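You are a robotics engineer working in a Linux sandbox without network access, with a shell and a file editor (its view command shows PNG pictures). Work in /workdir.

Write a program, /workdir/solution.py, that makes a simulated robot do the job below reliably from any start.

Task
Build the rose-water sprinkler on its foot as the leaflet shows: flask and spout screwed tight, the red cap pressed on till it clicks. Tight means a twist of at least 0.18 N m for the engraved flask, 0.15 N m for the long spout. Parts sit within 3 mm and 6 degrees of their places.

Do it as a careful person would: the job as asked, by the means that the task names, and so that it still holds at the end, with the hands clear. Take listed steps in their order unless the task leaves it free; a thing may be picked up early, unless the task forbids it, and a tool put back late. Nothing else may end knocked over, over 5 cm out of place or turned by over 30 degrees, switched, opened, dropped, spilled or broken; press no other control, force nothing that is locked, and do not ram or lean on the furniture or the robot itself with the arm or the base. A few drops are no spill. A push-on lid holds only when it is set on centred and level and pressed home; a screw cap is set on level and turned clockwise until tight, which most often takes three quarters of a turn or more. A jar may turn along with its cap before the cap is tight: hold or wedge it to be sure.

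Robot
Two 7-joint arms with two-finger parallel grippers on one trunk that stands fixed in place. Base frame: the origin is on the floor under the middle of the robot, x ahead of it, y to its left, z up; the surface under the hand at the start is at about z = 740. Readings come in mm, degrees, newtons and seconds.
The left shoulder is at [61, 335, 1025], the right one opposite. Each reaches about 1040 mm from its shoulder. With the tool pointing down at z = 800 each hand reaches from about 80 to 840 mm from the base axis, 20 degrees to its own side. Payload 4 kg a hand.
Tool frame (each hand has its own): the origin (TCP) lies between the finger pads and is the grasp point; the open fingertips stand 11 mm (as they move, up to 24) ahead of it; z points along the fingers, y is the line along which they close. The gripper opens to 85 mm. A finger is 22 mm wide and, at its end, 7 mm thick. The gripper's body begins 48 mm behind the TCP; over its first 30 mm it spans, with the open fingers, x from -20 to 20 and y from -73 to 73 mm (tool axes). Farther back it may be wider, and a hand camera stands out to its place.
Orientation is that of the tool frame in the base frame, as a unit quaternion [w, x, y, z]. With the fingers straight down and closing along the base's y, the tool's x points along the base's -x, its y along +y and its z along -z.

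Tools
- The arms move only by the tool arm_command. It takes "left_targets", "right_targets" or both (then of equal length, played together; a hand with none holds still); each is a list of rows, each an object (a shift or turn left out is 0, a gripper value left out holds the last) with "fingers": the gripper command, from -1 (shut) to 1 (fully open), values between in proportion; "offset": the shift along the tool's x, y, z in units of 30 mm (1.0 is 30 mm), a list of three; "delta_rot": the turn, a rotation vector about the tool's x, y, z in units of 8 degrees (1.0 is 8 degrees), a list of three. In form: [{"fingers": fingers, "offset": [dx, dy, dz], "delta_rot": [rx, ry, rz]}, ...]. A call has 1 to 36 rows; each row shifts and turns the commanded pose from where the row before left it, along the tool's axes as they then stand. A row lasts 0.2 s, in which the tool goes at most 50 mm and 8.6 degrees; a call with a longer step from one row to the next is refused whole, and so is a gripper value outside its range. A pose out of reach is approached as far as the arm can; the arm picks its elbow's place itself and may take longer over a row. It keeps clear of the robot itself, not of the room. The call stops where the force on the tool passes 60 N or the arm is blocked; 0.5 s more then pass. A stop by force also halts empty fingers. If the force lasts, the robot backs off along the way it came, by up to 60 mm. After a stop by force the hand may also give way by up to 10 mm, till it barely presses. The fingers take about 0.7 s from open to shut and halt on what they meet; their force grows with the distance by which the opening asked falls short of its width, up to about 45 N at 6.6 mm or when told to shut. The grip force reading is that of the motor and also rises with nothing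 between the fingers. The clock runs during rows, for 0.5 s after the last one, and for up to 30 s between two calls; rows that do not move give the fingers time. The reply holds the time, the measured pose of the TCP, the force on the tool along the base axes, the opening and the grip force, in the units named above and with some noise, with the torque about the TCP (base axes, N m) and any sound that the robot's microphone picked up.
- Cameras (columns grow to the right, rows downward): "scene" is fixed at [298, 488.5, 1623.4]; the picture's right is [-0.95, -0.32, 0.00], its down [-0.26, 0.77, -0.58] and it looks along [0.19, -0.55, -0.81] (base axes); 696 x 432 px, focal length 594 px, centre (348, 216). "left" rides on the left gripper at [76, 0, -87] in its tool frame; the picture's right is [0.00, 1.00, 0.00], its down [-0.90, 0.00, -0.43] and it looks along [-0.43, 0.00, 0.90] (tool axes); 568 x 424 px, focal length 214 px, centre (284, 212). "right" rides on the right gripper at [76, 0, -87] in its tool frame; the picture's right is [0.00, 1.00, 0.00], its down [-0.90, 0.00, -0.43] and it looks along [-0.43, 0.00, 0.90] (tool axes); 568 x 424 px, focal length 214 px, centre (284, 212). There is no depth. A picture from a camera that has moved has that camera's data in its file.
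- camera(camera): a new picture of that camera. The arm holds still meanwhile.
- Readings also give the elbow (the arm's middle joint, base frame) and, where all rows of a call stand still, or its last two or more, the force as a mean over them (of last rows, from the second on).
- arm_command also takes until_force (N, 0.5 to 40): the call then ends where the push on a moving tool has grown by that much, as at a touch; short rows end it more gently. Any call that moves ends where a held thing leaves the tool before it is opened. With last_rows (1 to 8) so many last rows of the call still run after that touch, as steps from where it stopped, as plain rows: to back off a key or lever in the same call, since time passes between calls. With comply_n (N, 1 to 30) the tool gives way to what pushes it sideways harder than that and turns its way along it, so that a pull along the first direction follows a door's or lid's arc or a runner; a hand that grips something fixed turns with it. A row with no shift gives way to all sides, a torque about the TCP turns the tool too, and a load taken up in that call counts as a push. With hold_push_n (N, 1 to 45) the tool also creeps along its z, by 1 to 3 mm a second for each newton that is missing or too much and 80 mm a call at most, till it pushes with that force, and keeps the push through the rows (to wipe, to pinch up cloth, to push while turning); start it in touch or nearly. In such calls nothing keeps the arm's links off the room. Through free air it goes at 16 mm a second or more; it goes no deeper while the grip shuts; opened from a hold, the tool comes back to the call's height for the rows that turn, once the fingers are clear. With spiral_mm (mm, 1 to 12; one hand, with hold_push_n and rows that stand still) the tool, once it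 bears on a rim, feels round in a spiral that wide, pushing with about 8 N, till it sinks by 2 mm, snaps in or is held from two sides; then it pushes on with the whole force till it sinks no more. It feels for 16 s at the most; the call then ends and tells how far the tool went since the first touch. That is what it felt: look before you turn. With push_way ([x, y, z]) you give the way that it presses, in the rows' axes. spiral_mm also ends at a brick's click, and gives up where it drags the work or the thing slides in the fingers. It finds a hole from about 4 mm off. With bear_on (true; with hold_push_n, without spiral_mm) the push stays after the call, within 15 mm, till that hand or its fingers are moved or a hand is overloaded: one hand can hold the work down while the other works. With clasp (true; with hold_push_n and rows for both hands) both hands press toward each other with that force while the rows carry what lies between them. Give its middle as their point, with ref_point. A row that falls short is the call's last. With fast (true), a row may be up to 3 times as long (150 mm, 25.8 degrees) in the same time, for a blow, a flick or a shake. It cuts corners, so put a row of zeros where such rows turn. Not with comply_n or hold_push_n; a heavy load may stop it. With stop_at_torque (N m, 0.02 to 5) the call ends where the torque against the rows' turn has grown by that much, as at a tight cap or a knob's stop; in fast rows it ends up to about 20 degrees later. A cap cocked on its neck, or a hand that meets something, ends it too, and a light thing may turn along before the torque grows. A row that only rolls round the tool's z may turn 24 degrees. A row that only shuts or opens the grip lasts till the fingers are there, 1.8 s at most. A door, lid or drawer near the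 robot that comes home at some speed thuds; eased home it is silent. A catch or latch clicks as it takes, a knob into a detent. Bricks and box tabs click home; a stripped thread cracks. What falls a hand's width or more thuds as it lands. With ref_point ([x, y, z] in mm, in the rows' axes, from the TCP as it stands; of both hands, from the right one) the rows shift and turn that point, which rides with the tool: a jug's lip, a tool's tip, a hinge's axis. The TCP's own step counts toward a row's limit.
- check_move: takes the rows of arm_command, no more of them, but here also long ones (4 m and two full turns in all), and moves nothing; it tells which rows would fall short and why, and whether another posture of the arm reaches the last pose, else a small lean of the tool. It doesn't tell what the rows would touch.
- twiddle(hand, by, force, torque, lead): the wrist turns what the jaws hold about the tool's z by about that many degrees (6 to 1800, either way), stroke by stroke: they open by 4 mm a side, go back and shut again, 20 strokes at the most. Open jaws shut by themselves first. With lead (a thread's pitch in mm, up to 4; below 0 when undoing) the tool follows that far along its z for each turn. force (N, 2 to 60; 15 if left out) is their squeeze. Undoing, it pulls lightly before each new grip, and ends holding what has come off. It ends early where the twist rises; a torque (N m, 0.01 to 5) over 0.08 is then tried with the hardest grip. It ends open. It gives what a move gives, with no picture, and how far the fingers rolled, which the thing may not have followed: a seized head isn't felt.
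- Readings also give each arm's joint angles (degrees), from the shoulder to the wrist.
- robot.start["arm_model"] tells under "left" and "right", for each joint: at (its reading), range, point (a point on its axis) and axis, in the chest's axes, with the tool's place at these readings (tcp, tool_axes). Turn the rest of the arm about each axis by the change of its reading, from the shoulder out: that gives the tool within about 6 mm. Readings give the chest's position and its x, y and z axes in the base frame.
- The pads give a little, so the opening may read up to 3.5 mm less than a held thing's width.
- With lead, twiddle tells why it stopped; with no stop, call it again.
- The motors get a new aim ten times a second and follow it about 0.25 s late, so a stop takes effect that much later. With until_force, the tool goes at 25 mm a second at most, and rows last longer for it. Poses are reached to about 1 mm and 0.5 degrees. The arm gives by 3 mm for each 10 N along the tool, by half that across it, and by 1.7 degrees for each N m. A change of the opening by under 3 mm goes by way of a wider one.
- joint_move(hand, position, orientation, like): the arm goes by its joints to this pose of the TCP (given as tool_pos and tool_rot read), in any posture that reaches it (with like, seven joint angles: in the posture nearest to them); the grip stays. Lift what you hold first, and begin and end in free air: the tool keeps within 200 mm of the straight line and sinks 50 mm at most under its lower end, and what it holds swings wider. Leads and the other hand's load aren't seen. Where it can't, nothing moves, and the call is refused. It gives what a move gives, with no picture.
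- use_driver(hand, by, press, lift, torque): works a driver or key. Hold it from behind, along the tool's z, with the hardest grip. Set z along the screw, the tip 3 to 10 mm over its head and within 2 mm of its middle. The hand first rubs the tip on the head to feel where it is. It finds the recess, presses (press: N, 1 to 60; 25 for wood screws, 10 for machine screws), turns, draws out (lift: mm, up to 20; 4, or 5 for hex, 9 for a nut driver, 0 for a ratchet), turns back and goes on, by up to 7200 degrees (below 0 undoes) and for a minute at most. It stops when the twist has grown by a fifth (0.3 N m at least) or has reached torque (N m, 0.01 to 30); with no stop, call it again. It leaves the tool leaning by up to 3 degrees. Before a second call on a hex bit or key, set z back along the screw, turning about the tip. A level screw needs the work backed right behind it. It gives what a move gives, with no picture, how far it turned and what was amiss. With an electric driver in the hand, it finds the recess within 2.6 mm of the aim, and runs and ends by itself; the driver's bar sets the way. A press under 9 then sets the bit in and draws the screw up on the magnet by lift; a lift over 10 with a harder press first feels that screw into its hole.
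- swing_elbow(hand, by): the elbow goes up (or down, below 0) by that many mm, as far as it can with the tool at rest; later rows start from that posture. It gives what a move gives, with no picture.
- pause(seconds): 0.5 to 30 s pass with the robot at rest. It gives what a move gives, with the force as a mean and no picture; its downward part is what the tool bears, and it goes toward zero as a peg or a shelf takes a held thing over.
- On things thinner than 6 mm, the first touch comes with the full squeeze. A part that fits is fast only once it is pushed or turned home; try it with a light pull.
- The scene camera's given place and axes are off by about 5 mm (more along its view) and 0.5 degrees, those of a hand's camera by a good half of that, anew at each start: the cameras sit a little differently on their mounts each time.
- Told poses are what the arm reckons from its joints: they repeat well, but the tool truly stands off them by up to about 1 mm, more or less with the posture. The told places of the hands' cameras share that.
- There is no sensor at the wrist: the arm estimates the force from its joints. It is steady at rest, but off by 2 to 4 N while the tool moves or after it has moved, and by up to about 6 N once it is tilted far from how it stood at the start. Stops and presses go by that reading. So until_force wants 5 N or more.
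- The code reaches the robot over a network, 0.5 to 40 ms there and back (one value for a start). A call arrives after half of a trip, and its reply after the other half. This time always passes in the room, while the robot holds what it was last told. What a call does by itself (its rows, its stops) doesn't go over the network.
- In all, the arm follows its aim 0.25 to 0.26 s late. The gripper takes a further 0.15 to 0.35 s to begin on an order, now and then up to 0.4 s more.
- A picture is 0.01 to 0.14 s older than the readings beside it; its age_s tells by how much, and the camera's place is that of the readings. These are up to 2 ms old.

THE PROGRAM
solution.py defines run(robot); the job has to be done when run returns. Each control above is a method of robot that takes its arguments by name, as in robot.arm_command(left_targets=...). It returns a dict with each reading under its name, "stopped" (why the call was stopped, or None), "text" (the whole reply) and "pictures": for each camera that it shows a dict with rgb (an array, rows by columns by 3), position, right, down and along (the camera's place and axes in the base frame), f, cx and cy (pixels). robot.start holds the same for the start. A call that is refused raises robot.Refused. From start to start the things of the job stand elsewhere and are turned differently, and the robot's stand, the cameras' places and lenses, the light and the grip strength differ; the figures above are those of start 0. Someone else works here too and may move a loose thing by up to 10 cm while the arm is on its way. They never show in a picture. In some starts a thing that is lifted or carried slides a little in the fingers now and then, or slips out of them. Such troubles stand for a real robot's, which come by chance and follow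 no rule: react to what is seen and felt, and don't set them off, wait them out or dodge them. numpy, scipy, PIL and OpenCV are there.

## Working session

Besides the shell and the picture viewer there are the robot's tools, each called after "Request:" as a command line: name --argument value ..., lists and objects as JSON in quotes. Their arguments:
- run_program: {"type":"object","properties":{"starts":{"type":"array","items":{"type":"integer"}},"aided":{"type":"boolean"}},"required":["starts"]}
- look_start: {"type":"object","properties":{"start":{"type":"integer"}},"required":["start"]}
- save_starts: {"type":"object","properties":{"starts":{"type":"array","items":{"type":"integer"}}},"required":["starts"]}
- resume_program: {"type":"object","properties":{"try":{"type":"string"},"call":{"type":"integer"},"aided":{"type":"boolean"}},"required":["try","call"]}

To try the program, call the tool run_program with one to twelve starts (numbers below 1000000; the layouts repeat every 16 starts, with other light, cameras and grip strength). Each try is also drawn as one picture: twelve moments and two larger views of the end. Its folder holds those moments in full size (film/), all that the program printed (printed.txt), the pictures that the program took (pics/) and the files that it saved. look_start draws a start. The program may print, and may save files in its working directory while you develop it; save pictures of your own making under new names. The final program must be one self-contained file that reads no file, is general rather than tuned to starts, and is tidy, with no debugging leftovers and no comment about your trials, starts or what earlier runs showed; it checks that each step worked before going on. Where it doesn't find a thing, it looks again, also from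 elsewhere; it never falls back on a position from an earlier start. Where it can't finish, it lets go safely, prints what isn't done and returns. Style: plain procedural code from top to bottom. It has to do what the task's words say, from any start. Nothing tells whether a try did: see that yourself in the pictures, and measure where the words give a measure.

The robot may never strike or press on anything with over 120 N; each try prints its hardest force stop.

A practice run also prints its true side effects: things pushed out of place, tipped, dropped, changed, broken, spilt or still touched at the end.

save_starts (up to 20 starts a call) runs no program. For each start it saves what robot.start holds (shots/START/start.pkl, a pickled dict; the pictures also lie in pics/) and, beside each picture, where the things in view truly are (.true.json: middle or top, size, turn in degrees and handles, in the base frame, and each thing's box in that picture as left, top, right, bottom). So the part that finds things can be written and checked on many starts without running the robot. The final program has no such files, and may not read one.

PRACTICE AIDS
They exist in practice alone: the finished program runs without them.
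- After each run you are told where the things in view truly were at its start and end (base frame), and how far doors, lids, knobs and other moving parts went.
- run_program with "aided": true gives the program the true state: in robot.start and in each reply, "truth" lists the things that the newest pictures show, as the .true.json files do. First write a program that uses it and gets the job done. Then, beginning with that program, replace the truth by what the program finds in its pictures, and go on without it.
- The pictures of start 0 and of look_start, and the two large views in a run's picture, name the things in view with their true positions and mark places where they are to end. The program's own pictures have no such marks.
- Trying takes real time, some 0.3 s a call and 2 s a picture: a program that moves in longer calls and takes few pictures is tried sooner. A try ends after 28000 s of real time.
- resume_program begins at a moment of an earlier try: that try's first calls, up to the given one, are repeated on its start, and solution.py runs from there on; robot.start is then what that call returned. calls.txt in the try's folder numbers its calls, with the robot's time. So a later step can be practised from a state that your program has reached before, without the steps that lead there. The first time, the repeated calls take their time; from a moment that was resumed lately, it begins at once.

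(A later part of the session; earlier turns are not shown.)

```bash
cd /workdir && sed -n 900,1160p solution.py
```

```text
    for extra in (0, 40, 80):
        close = views_from(job, hand, [(0, 0, height, yaw + extra) for height, yaw in ((233, 20), (133, 20), (133, 140), (133, 260))])
        if len(close) < 3:
            continue
        job.cameras[hand].mount = np.zeros(6)
        board, agreeing = fit_board(close, job.board, (14, 8, 4, 2, 2), calibrate=True)
        if agreeing > 45:
            job.board = job.cameras[hand].board = board
            note_parts(job, wide + close, PARTS)
            return True
    return False


def refit_board(job, hand, view):
    """Takes the board's pose anew from one view, if the view shows enough of it."""
    for reaches in ((4, 2), (24, 12, 6, 3, 2)):
        board, agreeing = fit_board([view], job.board, reaches)
        if agreeing > 30:
            job.board = job.cameras[hand].board = board
            return


def look_closely(job, hand, part):
    """Two views of a loose part from near by, from well different sides."""
    core, views, yaws = core_of(part, job.loose[part.name]), [], []
    if job.now[hand + "_width"] < 80:
        set_fingers(job, hand, 85)
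    choices = np.array([(yaw, pitch, distance) for yaw in range(0, 360, 15) for pitch in (0, -20, 20)
                        for distance in (90, 120, 150, 190)], float)
    axes = np.array([tool_axes(yaw, pitch) for yaw, pitch, _ in choices])
    places = core + 20 * UP - 25 * axes[..., 0] - choices[:, 2:] * axes[..., 2]
    maps, points = height_maps(job), hand_points(85)
    for _ in range(4):
        costs = pose_costs(job, hand, places, axes, maps, points + [0, 0, 0, 15]) + choices[:, 2] / 20 + abs(choices[:, 1]) / 8
        for yaw in yaws:
            costs += np.maximum(110 - abs((choices[:, 0] - yaw + 180) % 360 - 180), 0) / 10
        best = costs.argmin()
        if len(views) == 2 or not np.isfinite(costs[best]):
            break
        yaws.append(choices[best, 0])
        if travel(job, hand, places[best], axes[best], maps, points):
            views.append(take_view(job, hand))
    note_bare(job, views)
    return views


def search(job, part, attempt):
    """Looks over the whole table for a part, from other places at each attempt."""
    for hand in HANDS:
        if work_with(job, hand):
            note_parts(job, views_from(job, hand, SURVEY_STATIONS[attempt % len(SURVEY_STATIONS)]), [part])
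    job.ruled_out = []
    return part.name in job.loose


def confirm(job, hand, part):
    """Looks closely at a loose part. True once it is seen at the place that was looked at: well, or else again and again."""
    for needed in (0.38, 0.3, 0.23):
        views = look_closely(job, hand, part)
        expected = core_of(part, job.loose.pop(part.name))
        pose = locate(job, part, views) if views else None
        if pose is None:
            break
        job.loose[part.name] = pose
        if pose.merit > needed and colour_match(part, pose, views[-1:]) > 0.3 and np.linalg.norm(core_of(part, pose) - expected) < 40:
            note_parts(job, views, PARTS[len(job.stack) - 1:])
            return True
    job.loose.pop(part.name, None)
    job.ruled_out = [expected]
    return False


def seen_on_stack(job, hand, part, height):
    """Whether a look from above shows the part upright on the stack, at that height over the board."""
    axes = np.array([tool_axes(yaw) for yaw in range(0, 360, 15)])
    places = stack_pose(job, height + part.height + 45).place - 20 * axes[..., 0]
    if job.now[hand + "_width"] < 60:
        set_fingers(job, hand, 85)
    maps = height_maps(job)
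    for _ in range(2):
        costs = pose_costs(job, hand, places, axes, maps, hand_points(85))
        best = costs.argmin()
        if np.isfinite(costs[best]) and travel(job, hand, places[best], axes[best], maps, hand_points(85)):
            view = take_view(job, hand)
            refit_board(job, hand, view)
            wanted = stack_pose(job, height)
            pose = judged(part, fit_pose(part, wanted, [view], (6, 4, 2, 2), 2, 1), [view])
            miss = np.linalg.norm(core_of(part, pose) - core_of(part, wanted))
            if pose.merit > 0.25 and miss < 4 and not (part is CUP and shows_flutes(pose, [view])):
                return True
        apart = angle_between(axes[..., 0], axes[best, :, 0]) > 80
        places, axes = places[apart], axes[apart]
    return False


# ---------------------------------------------------------------- choosing grips

# A hold is a part's place and frame in the tool's frame. Goals are places and frames that a part may be taken to.

def new_hold(part, slant, bite, aside=0.0, waist=None, skew=0.0):
    """The part with its waist bite behind the fingertips and aside of their middle.

    It is slanted about the closing line and then skewed about the tool's z.
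    """
    frame = turn([0, 0, 1], skew) @ turn([0, 1, 0], slant) @ DOWN
    contact = np.array([aside, 0, tip_reach(part.width) - bite])
    return SimpleNamespace(place=contact - (waist or part.waist) * frame[:, 2], frame=frame)


def tool_poses(hold, places, frames):
    """Where the tool is when the part in that hold has those places and frames."""
    axes = frames @ hold.frame.T
    return places - axes @ hold.place, axes


def loaded_points(part, hold):
    """Points over the hand and the part that it holds, which may touch the ground."""
    points = hold.place + part_points(part) @ hold.frame.T
    return np.vstack([hand_points(part.width + 16, part.width), np.c_[points, np.full(len(points), -1.0)]])


def stack_goals(job, part):
    frames = board_frame(job.board)[1] @ turn(UP, np.arange(0, 360, 15))
    places = np.tile(stack_pose(job, part.seat).place, (len(frames), 1))
    return SimpleNamespace(places=places, frames=frames, costs=np.zeros(len(frames)), lift=35, pitch=100, on_stack=True)


def board_goals(job, part, leans):
    """Ways to set a part down on the board at one of those leans, best near by and away from the other parts."""
    middle, axes = board_frame(job.board)
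    spots = middle + [axes[:, :2] @ (x, y) for x in (-70, -20, 30, 70) for y in range(-210, 211, 60) if np.hypot(x, y) > 110]
    frames = np.array([turn(UP, yaw) @ turn([0, 1, 0], lean) for yaw in range(0, 360, 20) for lean in leans])
    bases = -part.core * frames[:, :, 2]
    bases[:, 2] = -(frames[:, 2] @ part_points(part).T).min(1)
    gaps = {name: np.linalg.norm(spots - pose.place, axis=1) for name, pose in job.loose.items()}
    costs = gaps.pop(part.name) / 150 + sum(3 * ramp(gap, 120, 50) for gap in gaps.values())
    costs = (costs[:, None] + np.tile(np.abs(leans) * (2 / part.steady + 0.1), 18)).ravel()
    return SimpleNamespace(places=(spots[:, None] + bases).reshape(-1, 3), frames=np.tile(frames, (len(spots), 1, 1)),
                           costs=costs, lift=20, pitch=72, on_stack=False)


def standing_goals(job, part):
    return board_goals(job, part, np.array([0, -1, 1, -0.5, 0.5]) * part.steady)


def lying_goals(job, hand, part, lean, maps):
    """Ways to lay a part down at that lean so that the hand can come at it from its top end."""
    goals = board_goals(job, part, [lean, -lean])
    points = hand_points(part.width + 16, part.width)
    holds = [new_hold(part, slant, -4) for slant in (lean - 58, 58 - lean)]
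    goals.costs += np.min([pose_costs(job, hand, *tool_poses(hold, goals.places, goals.frames @ turn(UP, spin)), maps, points, 40)
                           for hold in holds for spin in (0.0, 180.0)], axis=0) - goals.costs.min()
    return goals


def goal_costs(job, hand, part, hold, goals, maps, joints):
    """How awkward it is to take the part in that hold to each of the goals, from those joint angles."""
    places, axes = tool_poses(hold, goals.places, goals.frames)
    pitches = angle_between(axes[..., 2], -UP)
    costs = np.where(pitches < goals.pitch, goals.costs + (pitches / 30) ** 2, np.inf)
    possible = np.isfinite(costs)
    if possible.any():
        costs[possible] += pose_costs(job, hand, places[possible], axes[possible], maps, loaded_points(part, hold), goals.lift, joints)
    return costs


def grips_on(job, hand, part, pose, skews):
    """The holds at those skews in which the hand can take the loose part, each with the best tool pose for it and its cost."""
    upright = pose.axis[2] > 0.99
    frames = frame_about(pose.axis, UP + [1e-3, 0, 0]).T @ turn(UP, np.arange(0, 360, 15 if abs(pose.axis[2]) > 0.7 else 180))
    maps, points, grips = height_maps(job, without=part), hand_points(part.width + 16, part.width), []
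    for slant in range(-30, 31, 10) if upright else range(-180, 180, 6):
        for share, aside, skew in product((1, 0.7, 0.45), (0, -5, 5), skews):
            hold = new_hold(part, slant, part.bite * share, aside, skew=skew)
            places, axes = tool_poses(hold, pose.place, frames)
            pitches = angle_between(axes[..., 2], -UP)
            places, axes, pitches = (values[pitches < (25 if skew else 70)] for values in (places, axes, pitches))
            if len(places):
                costs = pose_costs(job, hand, places, axes, maps, points, approach_height(part, pose))
                costs += (pitches / 30) ** 2 + 5 * (1 - share) + abs(aside) / 3 + upright * abs(slant) / 5
                costs += sum(5 * np.maximum(np.sum(axes * missed, axis=(1, 2)) / 2 - 0.5, 0) ** 3 for missed in job.missed_grips)
                best = costs.argmin()
                grips.append(SimpleNamespace(hold=hold, place=places[best], axes=axes[best], cost=costs[best]))
    return [grip for grip in grips if np.isfinite(grip.cost)]


def approach_height(part, pose):
    """How far above its grip the hand is clear of the part."""
    return max((part.height - part.waist) * pose.axis[2], 0) + part.radius * np.linalg.norm(pose.axis[:2]) + part.bite + 20


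def plan_grip(job, hand, part):
    """The best grip on a loose part and the goals to take it to; None if there is none.

    An upright part, or the spout, goes straight to the stack. Any other is first stood up on the board.
    Where that can't be done in one go it is first laid down elsewhere, and for that it may be taken askew.
    """
    pose, maps = job.loose[part.name], height_maps(job, without=part, stack=False)
    upright = pose.axis[2] > 0.99
    for stage, skews in enumerate([(0,)] if upright or part is CUP else [(0,), (0,), part.skews]):
        grips = grips_on(job, hand, part, pose, skews)
        if stage == 0:
            goals = stack_goals(job, part) if upright or part is SPOUT else standing_goals(job, part)
        else:
            lean = angle_between(pose.axis, UP) if stage == 2 else 115 if part is FLASK else 90
            goals = lying_goals(job, hand, part, lean, maps)
        grips.sort(key=lambda grip: grip.cost + (angle_between((goals.frames @ grip.hold.frame.T)[..., 2], -UP).min() / 30) ** 2)
        totals = []
        for grip in grips:
            joints = postures(job.arms[hand], grip.place[None], grip.axes[None], np.array(job.now[hand + "_joint angles"]))[0][0]
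            totals.append(grip.cost + goal_costs(job, hand, part, grip.hold, goals, maps, joints).min())
            if np.isfinite(totals).sum() == 8:
                break
        if np.isfinite(totals).any():
            return grips[np.argmin(totals)], goals
    return None


# ---------------------------------------------------------------- handling the parts

def holding(job, hand, part):
    return job.now[hand + "_width"] > 0.4 * part.width


def held_pose(job, hand, hold):
    place, axes = tool_pose(job, hand)
    return SimpleNamespace(place=place + axes @ hold.place, axis=axes @ hold.frame[:, 2])


def rise(job, hand, height):
    place, axes = job.aim[hand] or tool_pose(job, hand)
    return move(job, hand, place + height * UP, axes, step=20)


def let_go(job, hand, part, pose):
    """Opens the fingers and lifts them clear of the part in that pose."""
    set_fingers(job, hand, part.width + 16)
    rise(job, hand, approach_height(part, pose))


def correct_hold(job, hand, part, hold, view, way, shifts):
    """Shifts the hold along a way in the base frame to where the view shows the part's outline best."""
    pose, unmasked = held_pose(job, hand, hold), SimpleNamespace(**{**vars(view), "open": np.ones_like(view.open)})
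    poses = [SimpleNamespace(place=pose.place + shift * way, axis=pose.axis) for shift in shifts]
    matches = [outline_match(part, pose, unmasked, way) * colour_match(part, pose, [unmasked]) for pose in poses]
    shift = shifts[np.argmax(matches * (1 + 0.25 * np.exp(-shifts ** 2 / 4)) / (1 + (shifts / 30) ** 2))]
    hold.place = hold.place + shift * way @ tool_pose(job, hand)[1]


def pick_up(job, hand, part, grip):
    """Grips the loose part and lifts it. True if the fingers shut on it."""
    pose = job.loose[part.name]
    set_fingers(job, hand, part.width + 16)
    over = grip.place + approach_height(part, pose) * UP
    if travel(job, hand, over, grip.axes, height_maps(job), hand_points(part.width + 16)):
        move(job, hand, grip.place, grip.axes, step=5, until_force=8)
        if tool_pose(job, hand)[0][2] < grip.place[2] + 2.5 and abs(set_fingers(job, hand, 0) - part.width) < 5:
            view = take_view(job, hand)
            correct_hold(job, hand, part, grip.hold, view, unit(np.cross(UP, grip.axes[:, 1])), np.arange(-8, 8, 0.4))
            correct_hold(job, hand, part, grip.hold, view, grip.axes[:, 1], np.arange(-1.2, 1.3, 0.2))
            rise(job, hand, 25)
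```

```bash
cd /workdir && sed -n 1160,1400p solution.py
```

```text
            rise(job, hand, 25)
            return True
        let_go(job, hand, part, pose)
    job.missed_grips.append(grip.axes)
    return False


def carry(job, hand, part, hold, goals):
    """Carries the held part to just over one of the best goals, low and gently if it can. True if it is still held there."""
    costs = goal_costs(job, hand, part, hold, goals, height_maps(job, without=part, stack=not goals.on_stack),
                       job.now[hand + "_joint angles"])
    best = [i for i in costs.argsort()[:16] if np.isfinite(costs[i])]
    if not best or not holding(job, hand, part):
        return False
    maps, points = height_maps(job, without=part), loaded_points(part, hold)
    ends = list(zip(*tool_poses(hold, goals.places[best] + goals.lift * UP, goals.frames[best])))
    ways = [low_way(job, hand, place, axes, maps, points) for place, axes in ends]
    cost, way = ways[np.argmin(costs[best] + [cost for cost, _ in ways])]
    arrived = bool(way) and follow(job, hand, way, 18)
    for place, axes in ends:
        if arrived or not holding(job, hand, part):
            break
        arrived = travel(job, hand, place, axes, maps, points)
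    return arrived and holding(job, hand, part)


def put_down(job, hand, part, hold, goals):
    """Sets the held part down on the board at one of the goals, or else right where it is, and notes where to look for it."""
    carry(job, hand, part, hold, goals)
    if holding(job, hand, part):
        place, axes = tool_pose(job, hand)
        move(job, hand, place + (TABLE_Z - core_of(part, held_pose(job, hand, hold))[2]) * UP, axes, step=2.5, until_force=6)
    pose = held_pose(job, hand, hold)
    job.loose[part.name] = pose if holding(job, hand, part) else rested(job, part, core_of(part, pose))
    job.loose[part.name].merit = 0
    if np.linalg.norm(core_of(part, pose)[:2] - job.board[:2]) < 40:
        del job.loose[part.name]
    let_go(job, hand, part, pose)


def turn_over(job, hand, hold):
    """Passes the upturned cup to the other hand, which takes it from its open side and stands it on the board."""
    other, other_hold, flip = other_hand(hand), new_hold(CUP, 0, CUP.bite), turn(unit([1, 1, 0]), 180)
    maps, points = height_maps(job, without=CUP), hand_points(CUP.width + 16)
    spots = [(x, y, BOARD_Z + height) for x in (400, 480, 560) for y in (-50, 50) for height in (130, 180, 240)]
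    frames = [turn(UP, yaw) @ turn([1, 0, 0], -90 * job.arms[hand].side) @ turn(UP, roll)
              for yaw in (-25, 0, 25) for roll in range(0, 360, 30)]
    places, frames = np.repeat(spots, len(frames), 0), np.tile(frames, (len(spots), 1, 1))
    ends, turns = tool_poses(other_hold, places + CUP.height * frames[..., 2], frames @ flip)
    costs = sum(pose_costs(job, other, ends - back * turns[..., 2], turns, maps, points + [0, 0, 0, 25]) for back in (0, 60))
    goals = SimpleNamespace(places=places, frames=frames, costs=costs / 2 + places[:, 2] / 40, lift=0, pitch=100, on_stack=False)
    if carry(job, hand, CUP, hold, goals):
        pose = held_pose(job, hand, hold)
        place, axes = tool_poses(other_hold, pose.place + CUP.height * pose.axis, tool_pose(job, hand)[1] @ hold.frame @ flip)
        set_fingers(job, other, CUP.width + 16)
        if travel(job, other, place - 60 * axes[:, 2], axes, maps, points):
            if move(job, other, place, axes, step=5, until_force=8) and abs(set_fingers(job, other, 0) - CUP.width) < 5:
                hand, other, hold = other, hand, other_hold
            set_fingers(job, other, CUP.width + 16)
            place, axes = tool_pose(job, other)
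            move(job, other, place - 60 * axes[:, 2])
        work_with(job, hand)
    put_down(job, hand, CUP, hold, standing_goals(job, CUP))


def find_stud(job, hand, part, view):
    """Where the view shows the top of the stud that a part goes onto."""
    refit_board(job, hand, view)
    bearer = {RING.name: FLASK, SPOUT.name: FLASK, CAP.name: SPOUT}.get(part.name)
    stud = stack_pose(job, part.stud).place
    if bearer is None:
        return stud
    pose = fit_pose(bearer, stack_pose(job, bearer.seat), [view], (6, 4, 3, 2, 2), 0.5, 0.2)
    seen = pose.place + bearer.height * pose.axis
    return seen if pose.support > 0.3 and np.linalg.norm(seen - stud) < 5 else stud


def set_on(job, hand, part, hold):
    """Lowers the held part onto its stud and keeps hold of it; where it meets the rim, it tries a little aside. True if it went on."""
    if not carry(job, hand, part, hold, stack_goals(job, part)):
        return False
    hover, axes = job.aim[hand]
    across = np.array([unit(np.cross(UP, axes[:, 1])), axes[:, 1]])
    depth = part.stud - part.seat - part.proud
    for aside in TRIES_ASIDE:
        view = take_view(job, hand)
        correct_hold(job, hand, part, hold, view, -UP, np.arange(-6, 20, 0.4))
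        touch = find_stud(job, hand, part, view) + aside @ across - axes @ hold.place
        move(job, hand, touch + 4 * UP, axes, step=10)
        move(job, hand, touch - (depth + 5) * UP, axes, step=2.5, until_force=6)
        if holding(job, hand, part) and tool_pose(job, hand)[0][2] < touch[2] - max(depth / 2, depth - 5):
            return True
        if not move(job, hand, hover, axes, step=10) or not holding(job, hand, part):
            break
    return False


def press(job, hand, force):
    send(job, hand, [{}] * 5, hold_push_n=force, push_way=(-UP @ tool_pose(job, hand)[1]).tolist())


def deliver(job, hand, part, hold, goals):
    """Takes the held part to the goals and lets go. What does not go onto its stud is stood on the board."""
    job.clicked = False
    if goals.on_stack and set_on(job, hand, part, hold):
        if part is CAP and not job.clicked:
            press(job, hand, 13)
        del job.loose[part.name]
        let_go(job, hand, part, stack_pose(job, part.seat))
    else:
        put_down(job, hand, part, hold, standing_goals(job, part) if goals.on_stack else goals)


# ---------------------------------------------------------------- fastening the parts

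def reach_on_stack(job, hand, part, hold, opening, spin=0):
    """Brings the hand with that opening to a hold on a part of the stack, so that it can turn by spin from there."""
    goals, points, maps = stack_goals(job, part), hand_points(opening), height_maps(job, stack=False)
    places, axes = tool_poses(hold, goals.places, goals.frames)
    lift = max(BOARD_Z + part.seat + part.height + 50 - places[0, 2], 20)
    costs = pose_costs(job, hand, places, axes, maps, points, lift)
    costs += pose_costs(job, hand, *tool_poses(hold, goals.places, turn(UP, spin) @ goals.frames), maps, points)
    best = costs.argmin()
    set_fingers(job, hand, opening)
    if not np.isfinite(costs[best]) or not travel(job, hand, places[best] + lift * UP, axes[best], height_maps(job), points):
        return False
    move(job, hand, places[best], axes[best], step=5, until_force=8)
    if tool_pose(job, hand)[0][2] < places[best, 2] + 2.5:
        return True
    rise(job, hand, lift)
    return False


def twiddle(job, hand, way, torque):
    """Turns what is between the jaws, clockwise or back, till something stops it. Returns how far, and what stopped it."""
    turned, job.aim[hand] = 0, None
    for _ in range(3):
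        try:
            job.now = job.robot.twiddle(hand=hand, by=way * 1500, force=20, torque=torque, lead=way * THREAD_PITCH)
        except job.robot.Refused:
            break
        turned += abs(job.now["fingers rolled"])
        if job.now["stopped"]:
            return turned, job.now["stopped"]
    return turned, ""


def screw_down(job, hand, part):
    """Screws the part that was set on down to its seat. True if it ran the length of its thread and came tight.

    Otherwise it is undone and set on anew.
    """
    hold = new_hold(part, 0, part.bite)
    if not reach_on_stack(job, hand, part, new_hold(part, 0, part.bite, waist=part.waist + part.proud), part.width + 16):
        return False
    turned, stop = twiddle(job, hand, 1, part.torque)
    tight = "twist" in stop and turned > 0.75 * THREAD_TURN
    if not tight and "come off" in twiddle(job, hand, -1, 0.6)[1]:
        job.loose[part.name] = held_pose(job, hand, hold)
        set_fingers(job, hand, 0)
        rise(job, hand, 30)
        deliver(job, hand, part, hold, stack_goals(job, part))
    else:
        let_go(job, hand, part, stack_pose(job, part.seat))
    return tight


def tighten_by_base(job, hand, part):
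    """Gives the spout its last turn by its wide base, as the fingers slip on its thin stem. True if they had it by the base."""
    if not reach_on_stack(job, hand, part, new_hold(part, 40, 7, waist=17), 45, -40):
        return False
    turned = abs(set_fingers(job, hand, 0) - 2 * part.radius) < 3
    if turned:
        rows = [{"delta_rot": list(-UP @ tool_pose(job, hand)[1] / 2)}] * 10
        turned = send(job, hand, rows, ref_point=[0, 0, tip_reach(part.width) - 7], stop_at_torque=1.0)
        turned = turned or "torque" in str(job.now["stopped"])
    set_fingers(job, hand, 45)
    rise(job, hand, part.height + 15)
    return turned


def press_home(job, hand, part):
    """Presses on the cap with the shut fingertips. True if it clicked."""
    if reach_on_stack(job, hand, part, new_hold(part, 0, -3, waist=part.height + part.proud), 0):
        press(job, hand, 22)
        rise(job, hand, 40)
    return job.clicked


def fit_part(job, part, fastenings):
    """Finds a loose part, takes it to the stack and fastens it there in those steps. True once it is fast and seen in its place."""
    hand, swap, job.missed_grips = HANDS[0], False, []
    for attempt in range(20):
        if part.name in job.loose:
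            hand = HANDS[int(job.loose[part.name].place[1] < 0) ^ swap]
            if not work_with(job, hand) or not confirm(job, hand, part):
                continue
            plan = plan_grip(job, hand, part)
            swap = plan is None and not swap
            if not plan or not pick_up(job, hand, part, plan[0]):
                continue
            if part is CUP and job.loose[part.name].upturned:
                turn_over(job, hand, plan[0].hold)
            else:
                deliver(job, hand, part, plan[0].hold, plan[1])
        elif not work_with(job, hand) or not seen_on_stack(job, hand, part, part.seat + part.proud * (screw_down in fastenings)):
            search(job, part, attempt)
        elif not fastenings or part is CAP and job.clicked:
            return True
        elif fastenings[0](job, hand, part):
            fastenings = fastenings[1:]
    return False


def run(robot):
    job = SimpleNamespace(robot=robot, now=robot.start, aim=dict.fromkeys(HANDS), cameras={}, board=None,
                          arms={hand: read_arm(robot.start, hand) for hand in HANDS}, bare=np.zeros(MAP_SHAPE, np.float32),
                          loose={}, ruled_out=[], missed_grips=[], stack=[FOOT], clicked=False)
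    missing = list(PARTS)
    if find_board(job):
        if all(survey(job, hand) for hand in HANDS):
            for part, fastenings in zip(PARTS, ([], [screw_down], [], [screw_down, tighten_by_base], [press_home])):
                job.stack.append(part)
                if not fit_part(job, part, fastenings):
                    break
                missing.remove(part)
        for hand in HANDS:
            park(job, hand)
    print("Not fitted: " + ", ".join(part.name for part in missing) if missing else "The sprinkler is built.")
```

```bash
cd /workdir && cat > mont19.py <<'E'
import glob,sys
from PIL import Image, ImageDraw
S=[1000,1001,1002,1003,1004,1005,1006,1007,1010,1012,1013,1015]
W,H=426,318
M=Image.new('RGB',(W*4,H*3))
for i,s in enumerate(S):
    p=sorted(glob.glob(f'runs/019_start{s}/pics/*.png'))[-1]
    im=Image.open(p).convert('RGB').resize((W,H),Image.LANCZOS)
    ImageDraw.Draw(im).text((4,4),f'{s} {p.split("/")[-1]}',fill=(255,255,0))
    M.paste(im,((i%4)*W,(i//4)*H))
M.save('m19_last.png')
E
python3 mont19.py
```

```text
(no output)
```

View /workdir/m19_last.png

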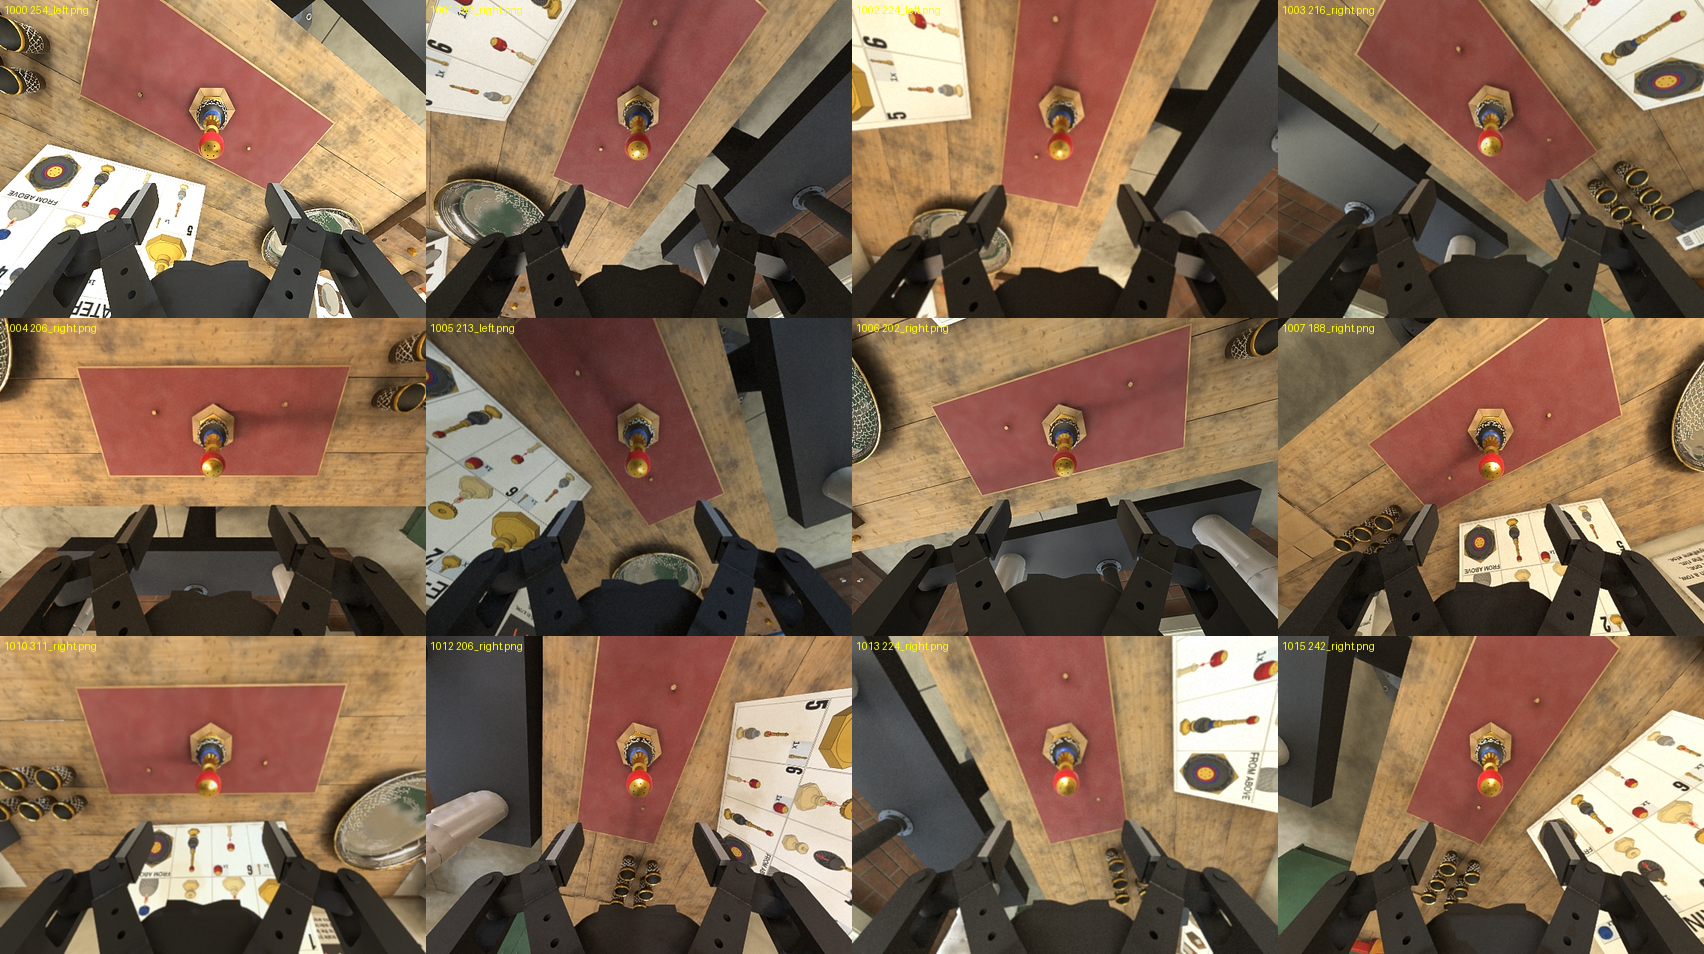

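```bash
cd /workdir && ls runs/019_start1010 runs/019_start1010/film; cat runs/019_start1010/printed.txt; for s in 1000 1001 1002 1003 1004 1005 1006 1007 1010 1012 1013 1015; do echo "$s calls $(wc -l < runs/019_start$s/calls.txt) cams $(grep -c camera runs/019_start$s/calls.txt) twiddles $(grep -c twiddle runs/019_start$s/calls.txt) pics $(ls runs/019_start$s/pics/*.png | wc -l)"; done; ls runs/019_start1010/pics | head -20; cat runs/019_start1010/pics/$(ls runs/019_start1010/pics | grep json | sed -n 20p); head -30 runs/019_start1010/calls.txt
```

```text
runs/019_start1010:
calls.txt
film
film.png
pics
printed.txt
solution.py

runs/019_start1010/film:
00_0s.png
01_32s.png
02_73s.png
03_121s.png
04_161s.png
05_207s.png
06_267s.png
07_331s.png
08_414s.png
09_561s.png
10_713s.png
11_866s.png
The sprinkler is built.
1000 calls 220 cams 50 twiddles 4 pics 53
1001 calls 164 cams 40 twiddles 4 pics 43
1002 calls 192 cams 49 twiddles 4 pics 52
1003 calls 186 cams 45 twiddles 4 pics 48
1004 calls 175 cams 43 twiddles 4 pics 46
1005 calls 182 cams 44 twiddles 4 pics 47
1006 calls 174 cams 44 twiddles 4 pics 47
1007 calls 160 cams 40 twiddles 4 pics 43
1010 calls 272 cams 67 twiddles 4 pics 70
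1012 calls 176 cams 43 twiddles 4 pics 46
1013 calls 191 cams 46 twiddles 4 pics 49
1015 calls 209 cams 50 twiddles 4 pics 53
000_left.json
000_left.png
000_right.json
000_right.png
000_scene.json
000_scene.png
004_left.json
004_left.png
007_left.json
007_left.png
010_left.json
010_left.png
012_left.json
012_left.png
015_left.json
015_left.png
018_left.json
018_left.png
022_right.json
022_right.png
{"position": [469.0, 73.1, 969.6], "right": [0.0023, 1.0, 0.0009], "down": [0.9027, -0.0025, 0.4303], "along": [0.4303, -0.0001, -0.9027], "f": 213.5, "cx": 284.0, "cy": 212.0, "age_s": 0.053}1 4.4 s joint_move
2 5.9 s joint_move
3 6.0 s camera
4 15.3 s joint_move
5 15.4 s camera
6 23.2 s joint_move
7 23.2 s camera
8 24.9 s joint_move
9 24.9 s camera
10 31.9 s joint_move
11 31.9 s camera
12 38.9 s joint_move
13 38.9 s camera
14 61.5 s joint_move
15 64.1 s joint_move
16 64.1 s camera
17 73.5 s joint_move
18 73.5 s camera
19 81.4 s joint_move
20 81.4 s camera
21 83.1 s joint_move
22 83.2 s camera
23 90.1 s joint_move
24 90.2 s camera
25 97.2 s joint_move
26 97.2 s camera
27 121.2 s joint_move
28 123.9 s joint_move
29 123.9 s camera
30 130.9 s joint_move
```

```bash
cd /workdir && cat > mont19b.py <<'E'
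import glob,sys
from PIL import Image, ImageDraw
for s in sys.argv[1:]:
    ps=sorted(glob.glob(f'runs/019_start{s}/pics/*.png'))[15:]
    W,H=250,190
    C=8
    R=(len(ps)+C-1)//C
    M=Image.new('RGB',(W*C,H*R))
    for i,p in enumerate(ps):
        im=Image.open(p).convert('RGB').crop((134,70,434,298)).resize((W,H),Image.LANCZOS)
        d=ImageDraw.Draw(im); d.rectangle((0,0,70,12),fill=0); d.text((2,1),p.split("/")[-1][:-4],fill=(255,255,0))
        M.paste(im,((i%C)*W,(i//C)*H))
    M.save(f'm19_{s}.png')
E
python3 mont19b.py 1000 1001 1002 1003 1004 1005 1006 1007 1010 1012 1013 1015
```

```text
(no output)
```

View /workdir/m19_1010.png

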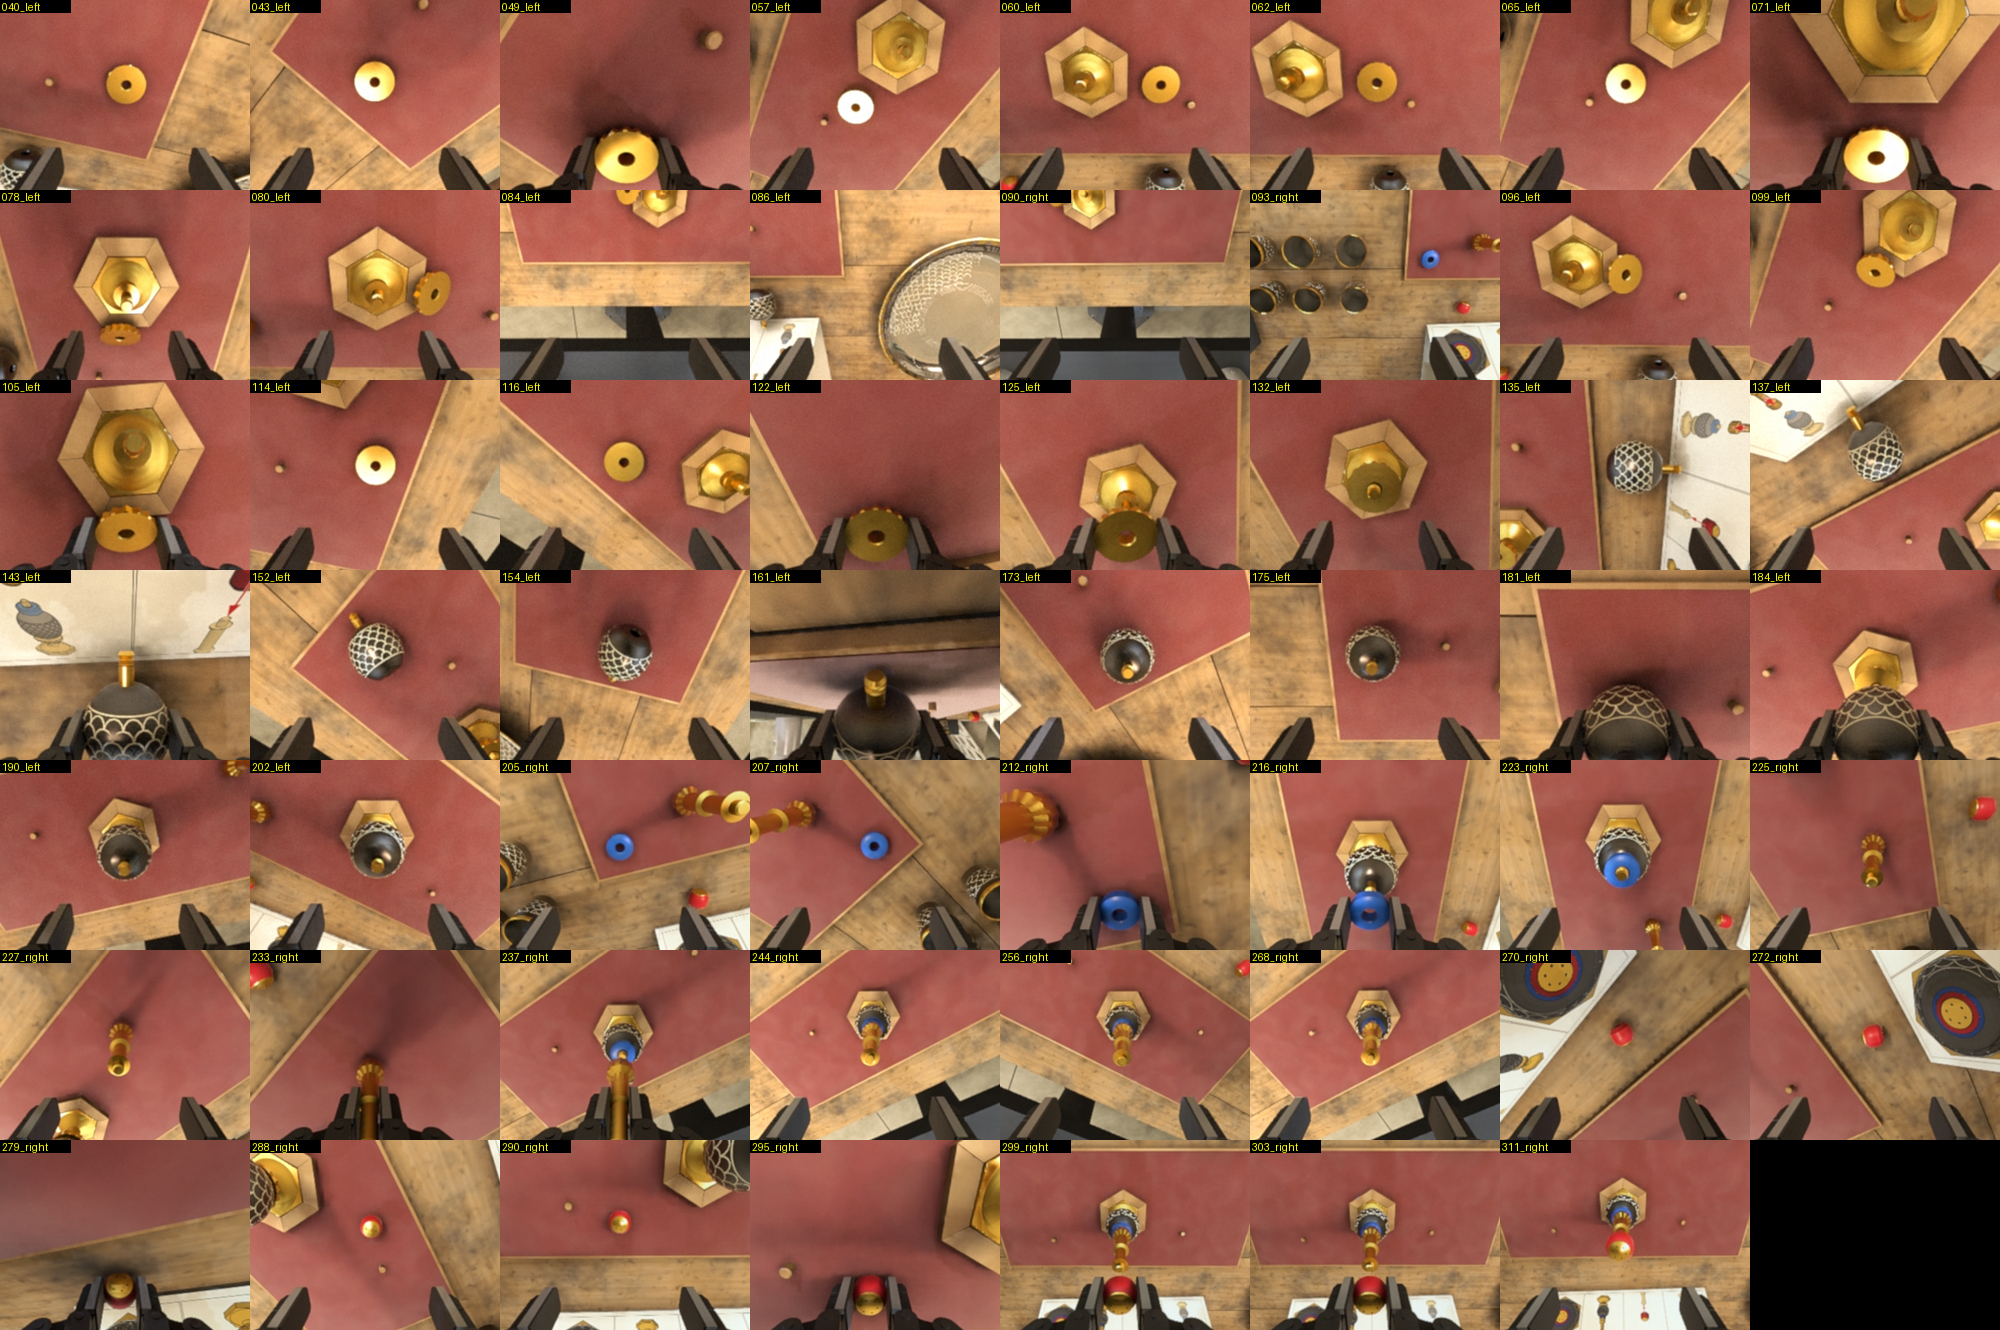

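```bash
cd /workdir && cat > mont19c.py <<'E'
import glob,sys
from PIL import Image, ImageDraw
groups=[[1000,1001,1002],[1003,1004,1005],[1006,1007,1012],[1013,1015]]
W,H,C=166,126,12
for g,G in enumerate(groups):
    rows=[]
    for s in G:
        ps=sorted(glob.glob(f'runs/019_start{s}/pics/*.png'))[15:]
        R=(len(ps)+C-1)//C
        M=Image.new('RGB',(W*C,H*R+10),(255,255,255))
        for i,p in enumerate(ps):
            im=Image.open(p).convert('RGB').crop((144,90,424,302)).resize((W,H),Image.LANCZOS)
            d=ImageDraw.Draw(im); d.rectangle((0,0,62,12),fill=0); d.text((2,1),f'{s} '+p.split("/")[-1][:5],fill=(255,255,0))
            M.paste(im,((i%C)*W,(i//C)*H))
        rows.append(M)
    T=Image.new('RGB',(W*C,sum(r.height for r in rows)))
    y=0
    for r in rows: T.paste(r,(0,y)); y+=r.height
    T.save(f'm19_g{g}.png')
E
python3 mont19c.py
```

```text
(no output)
```

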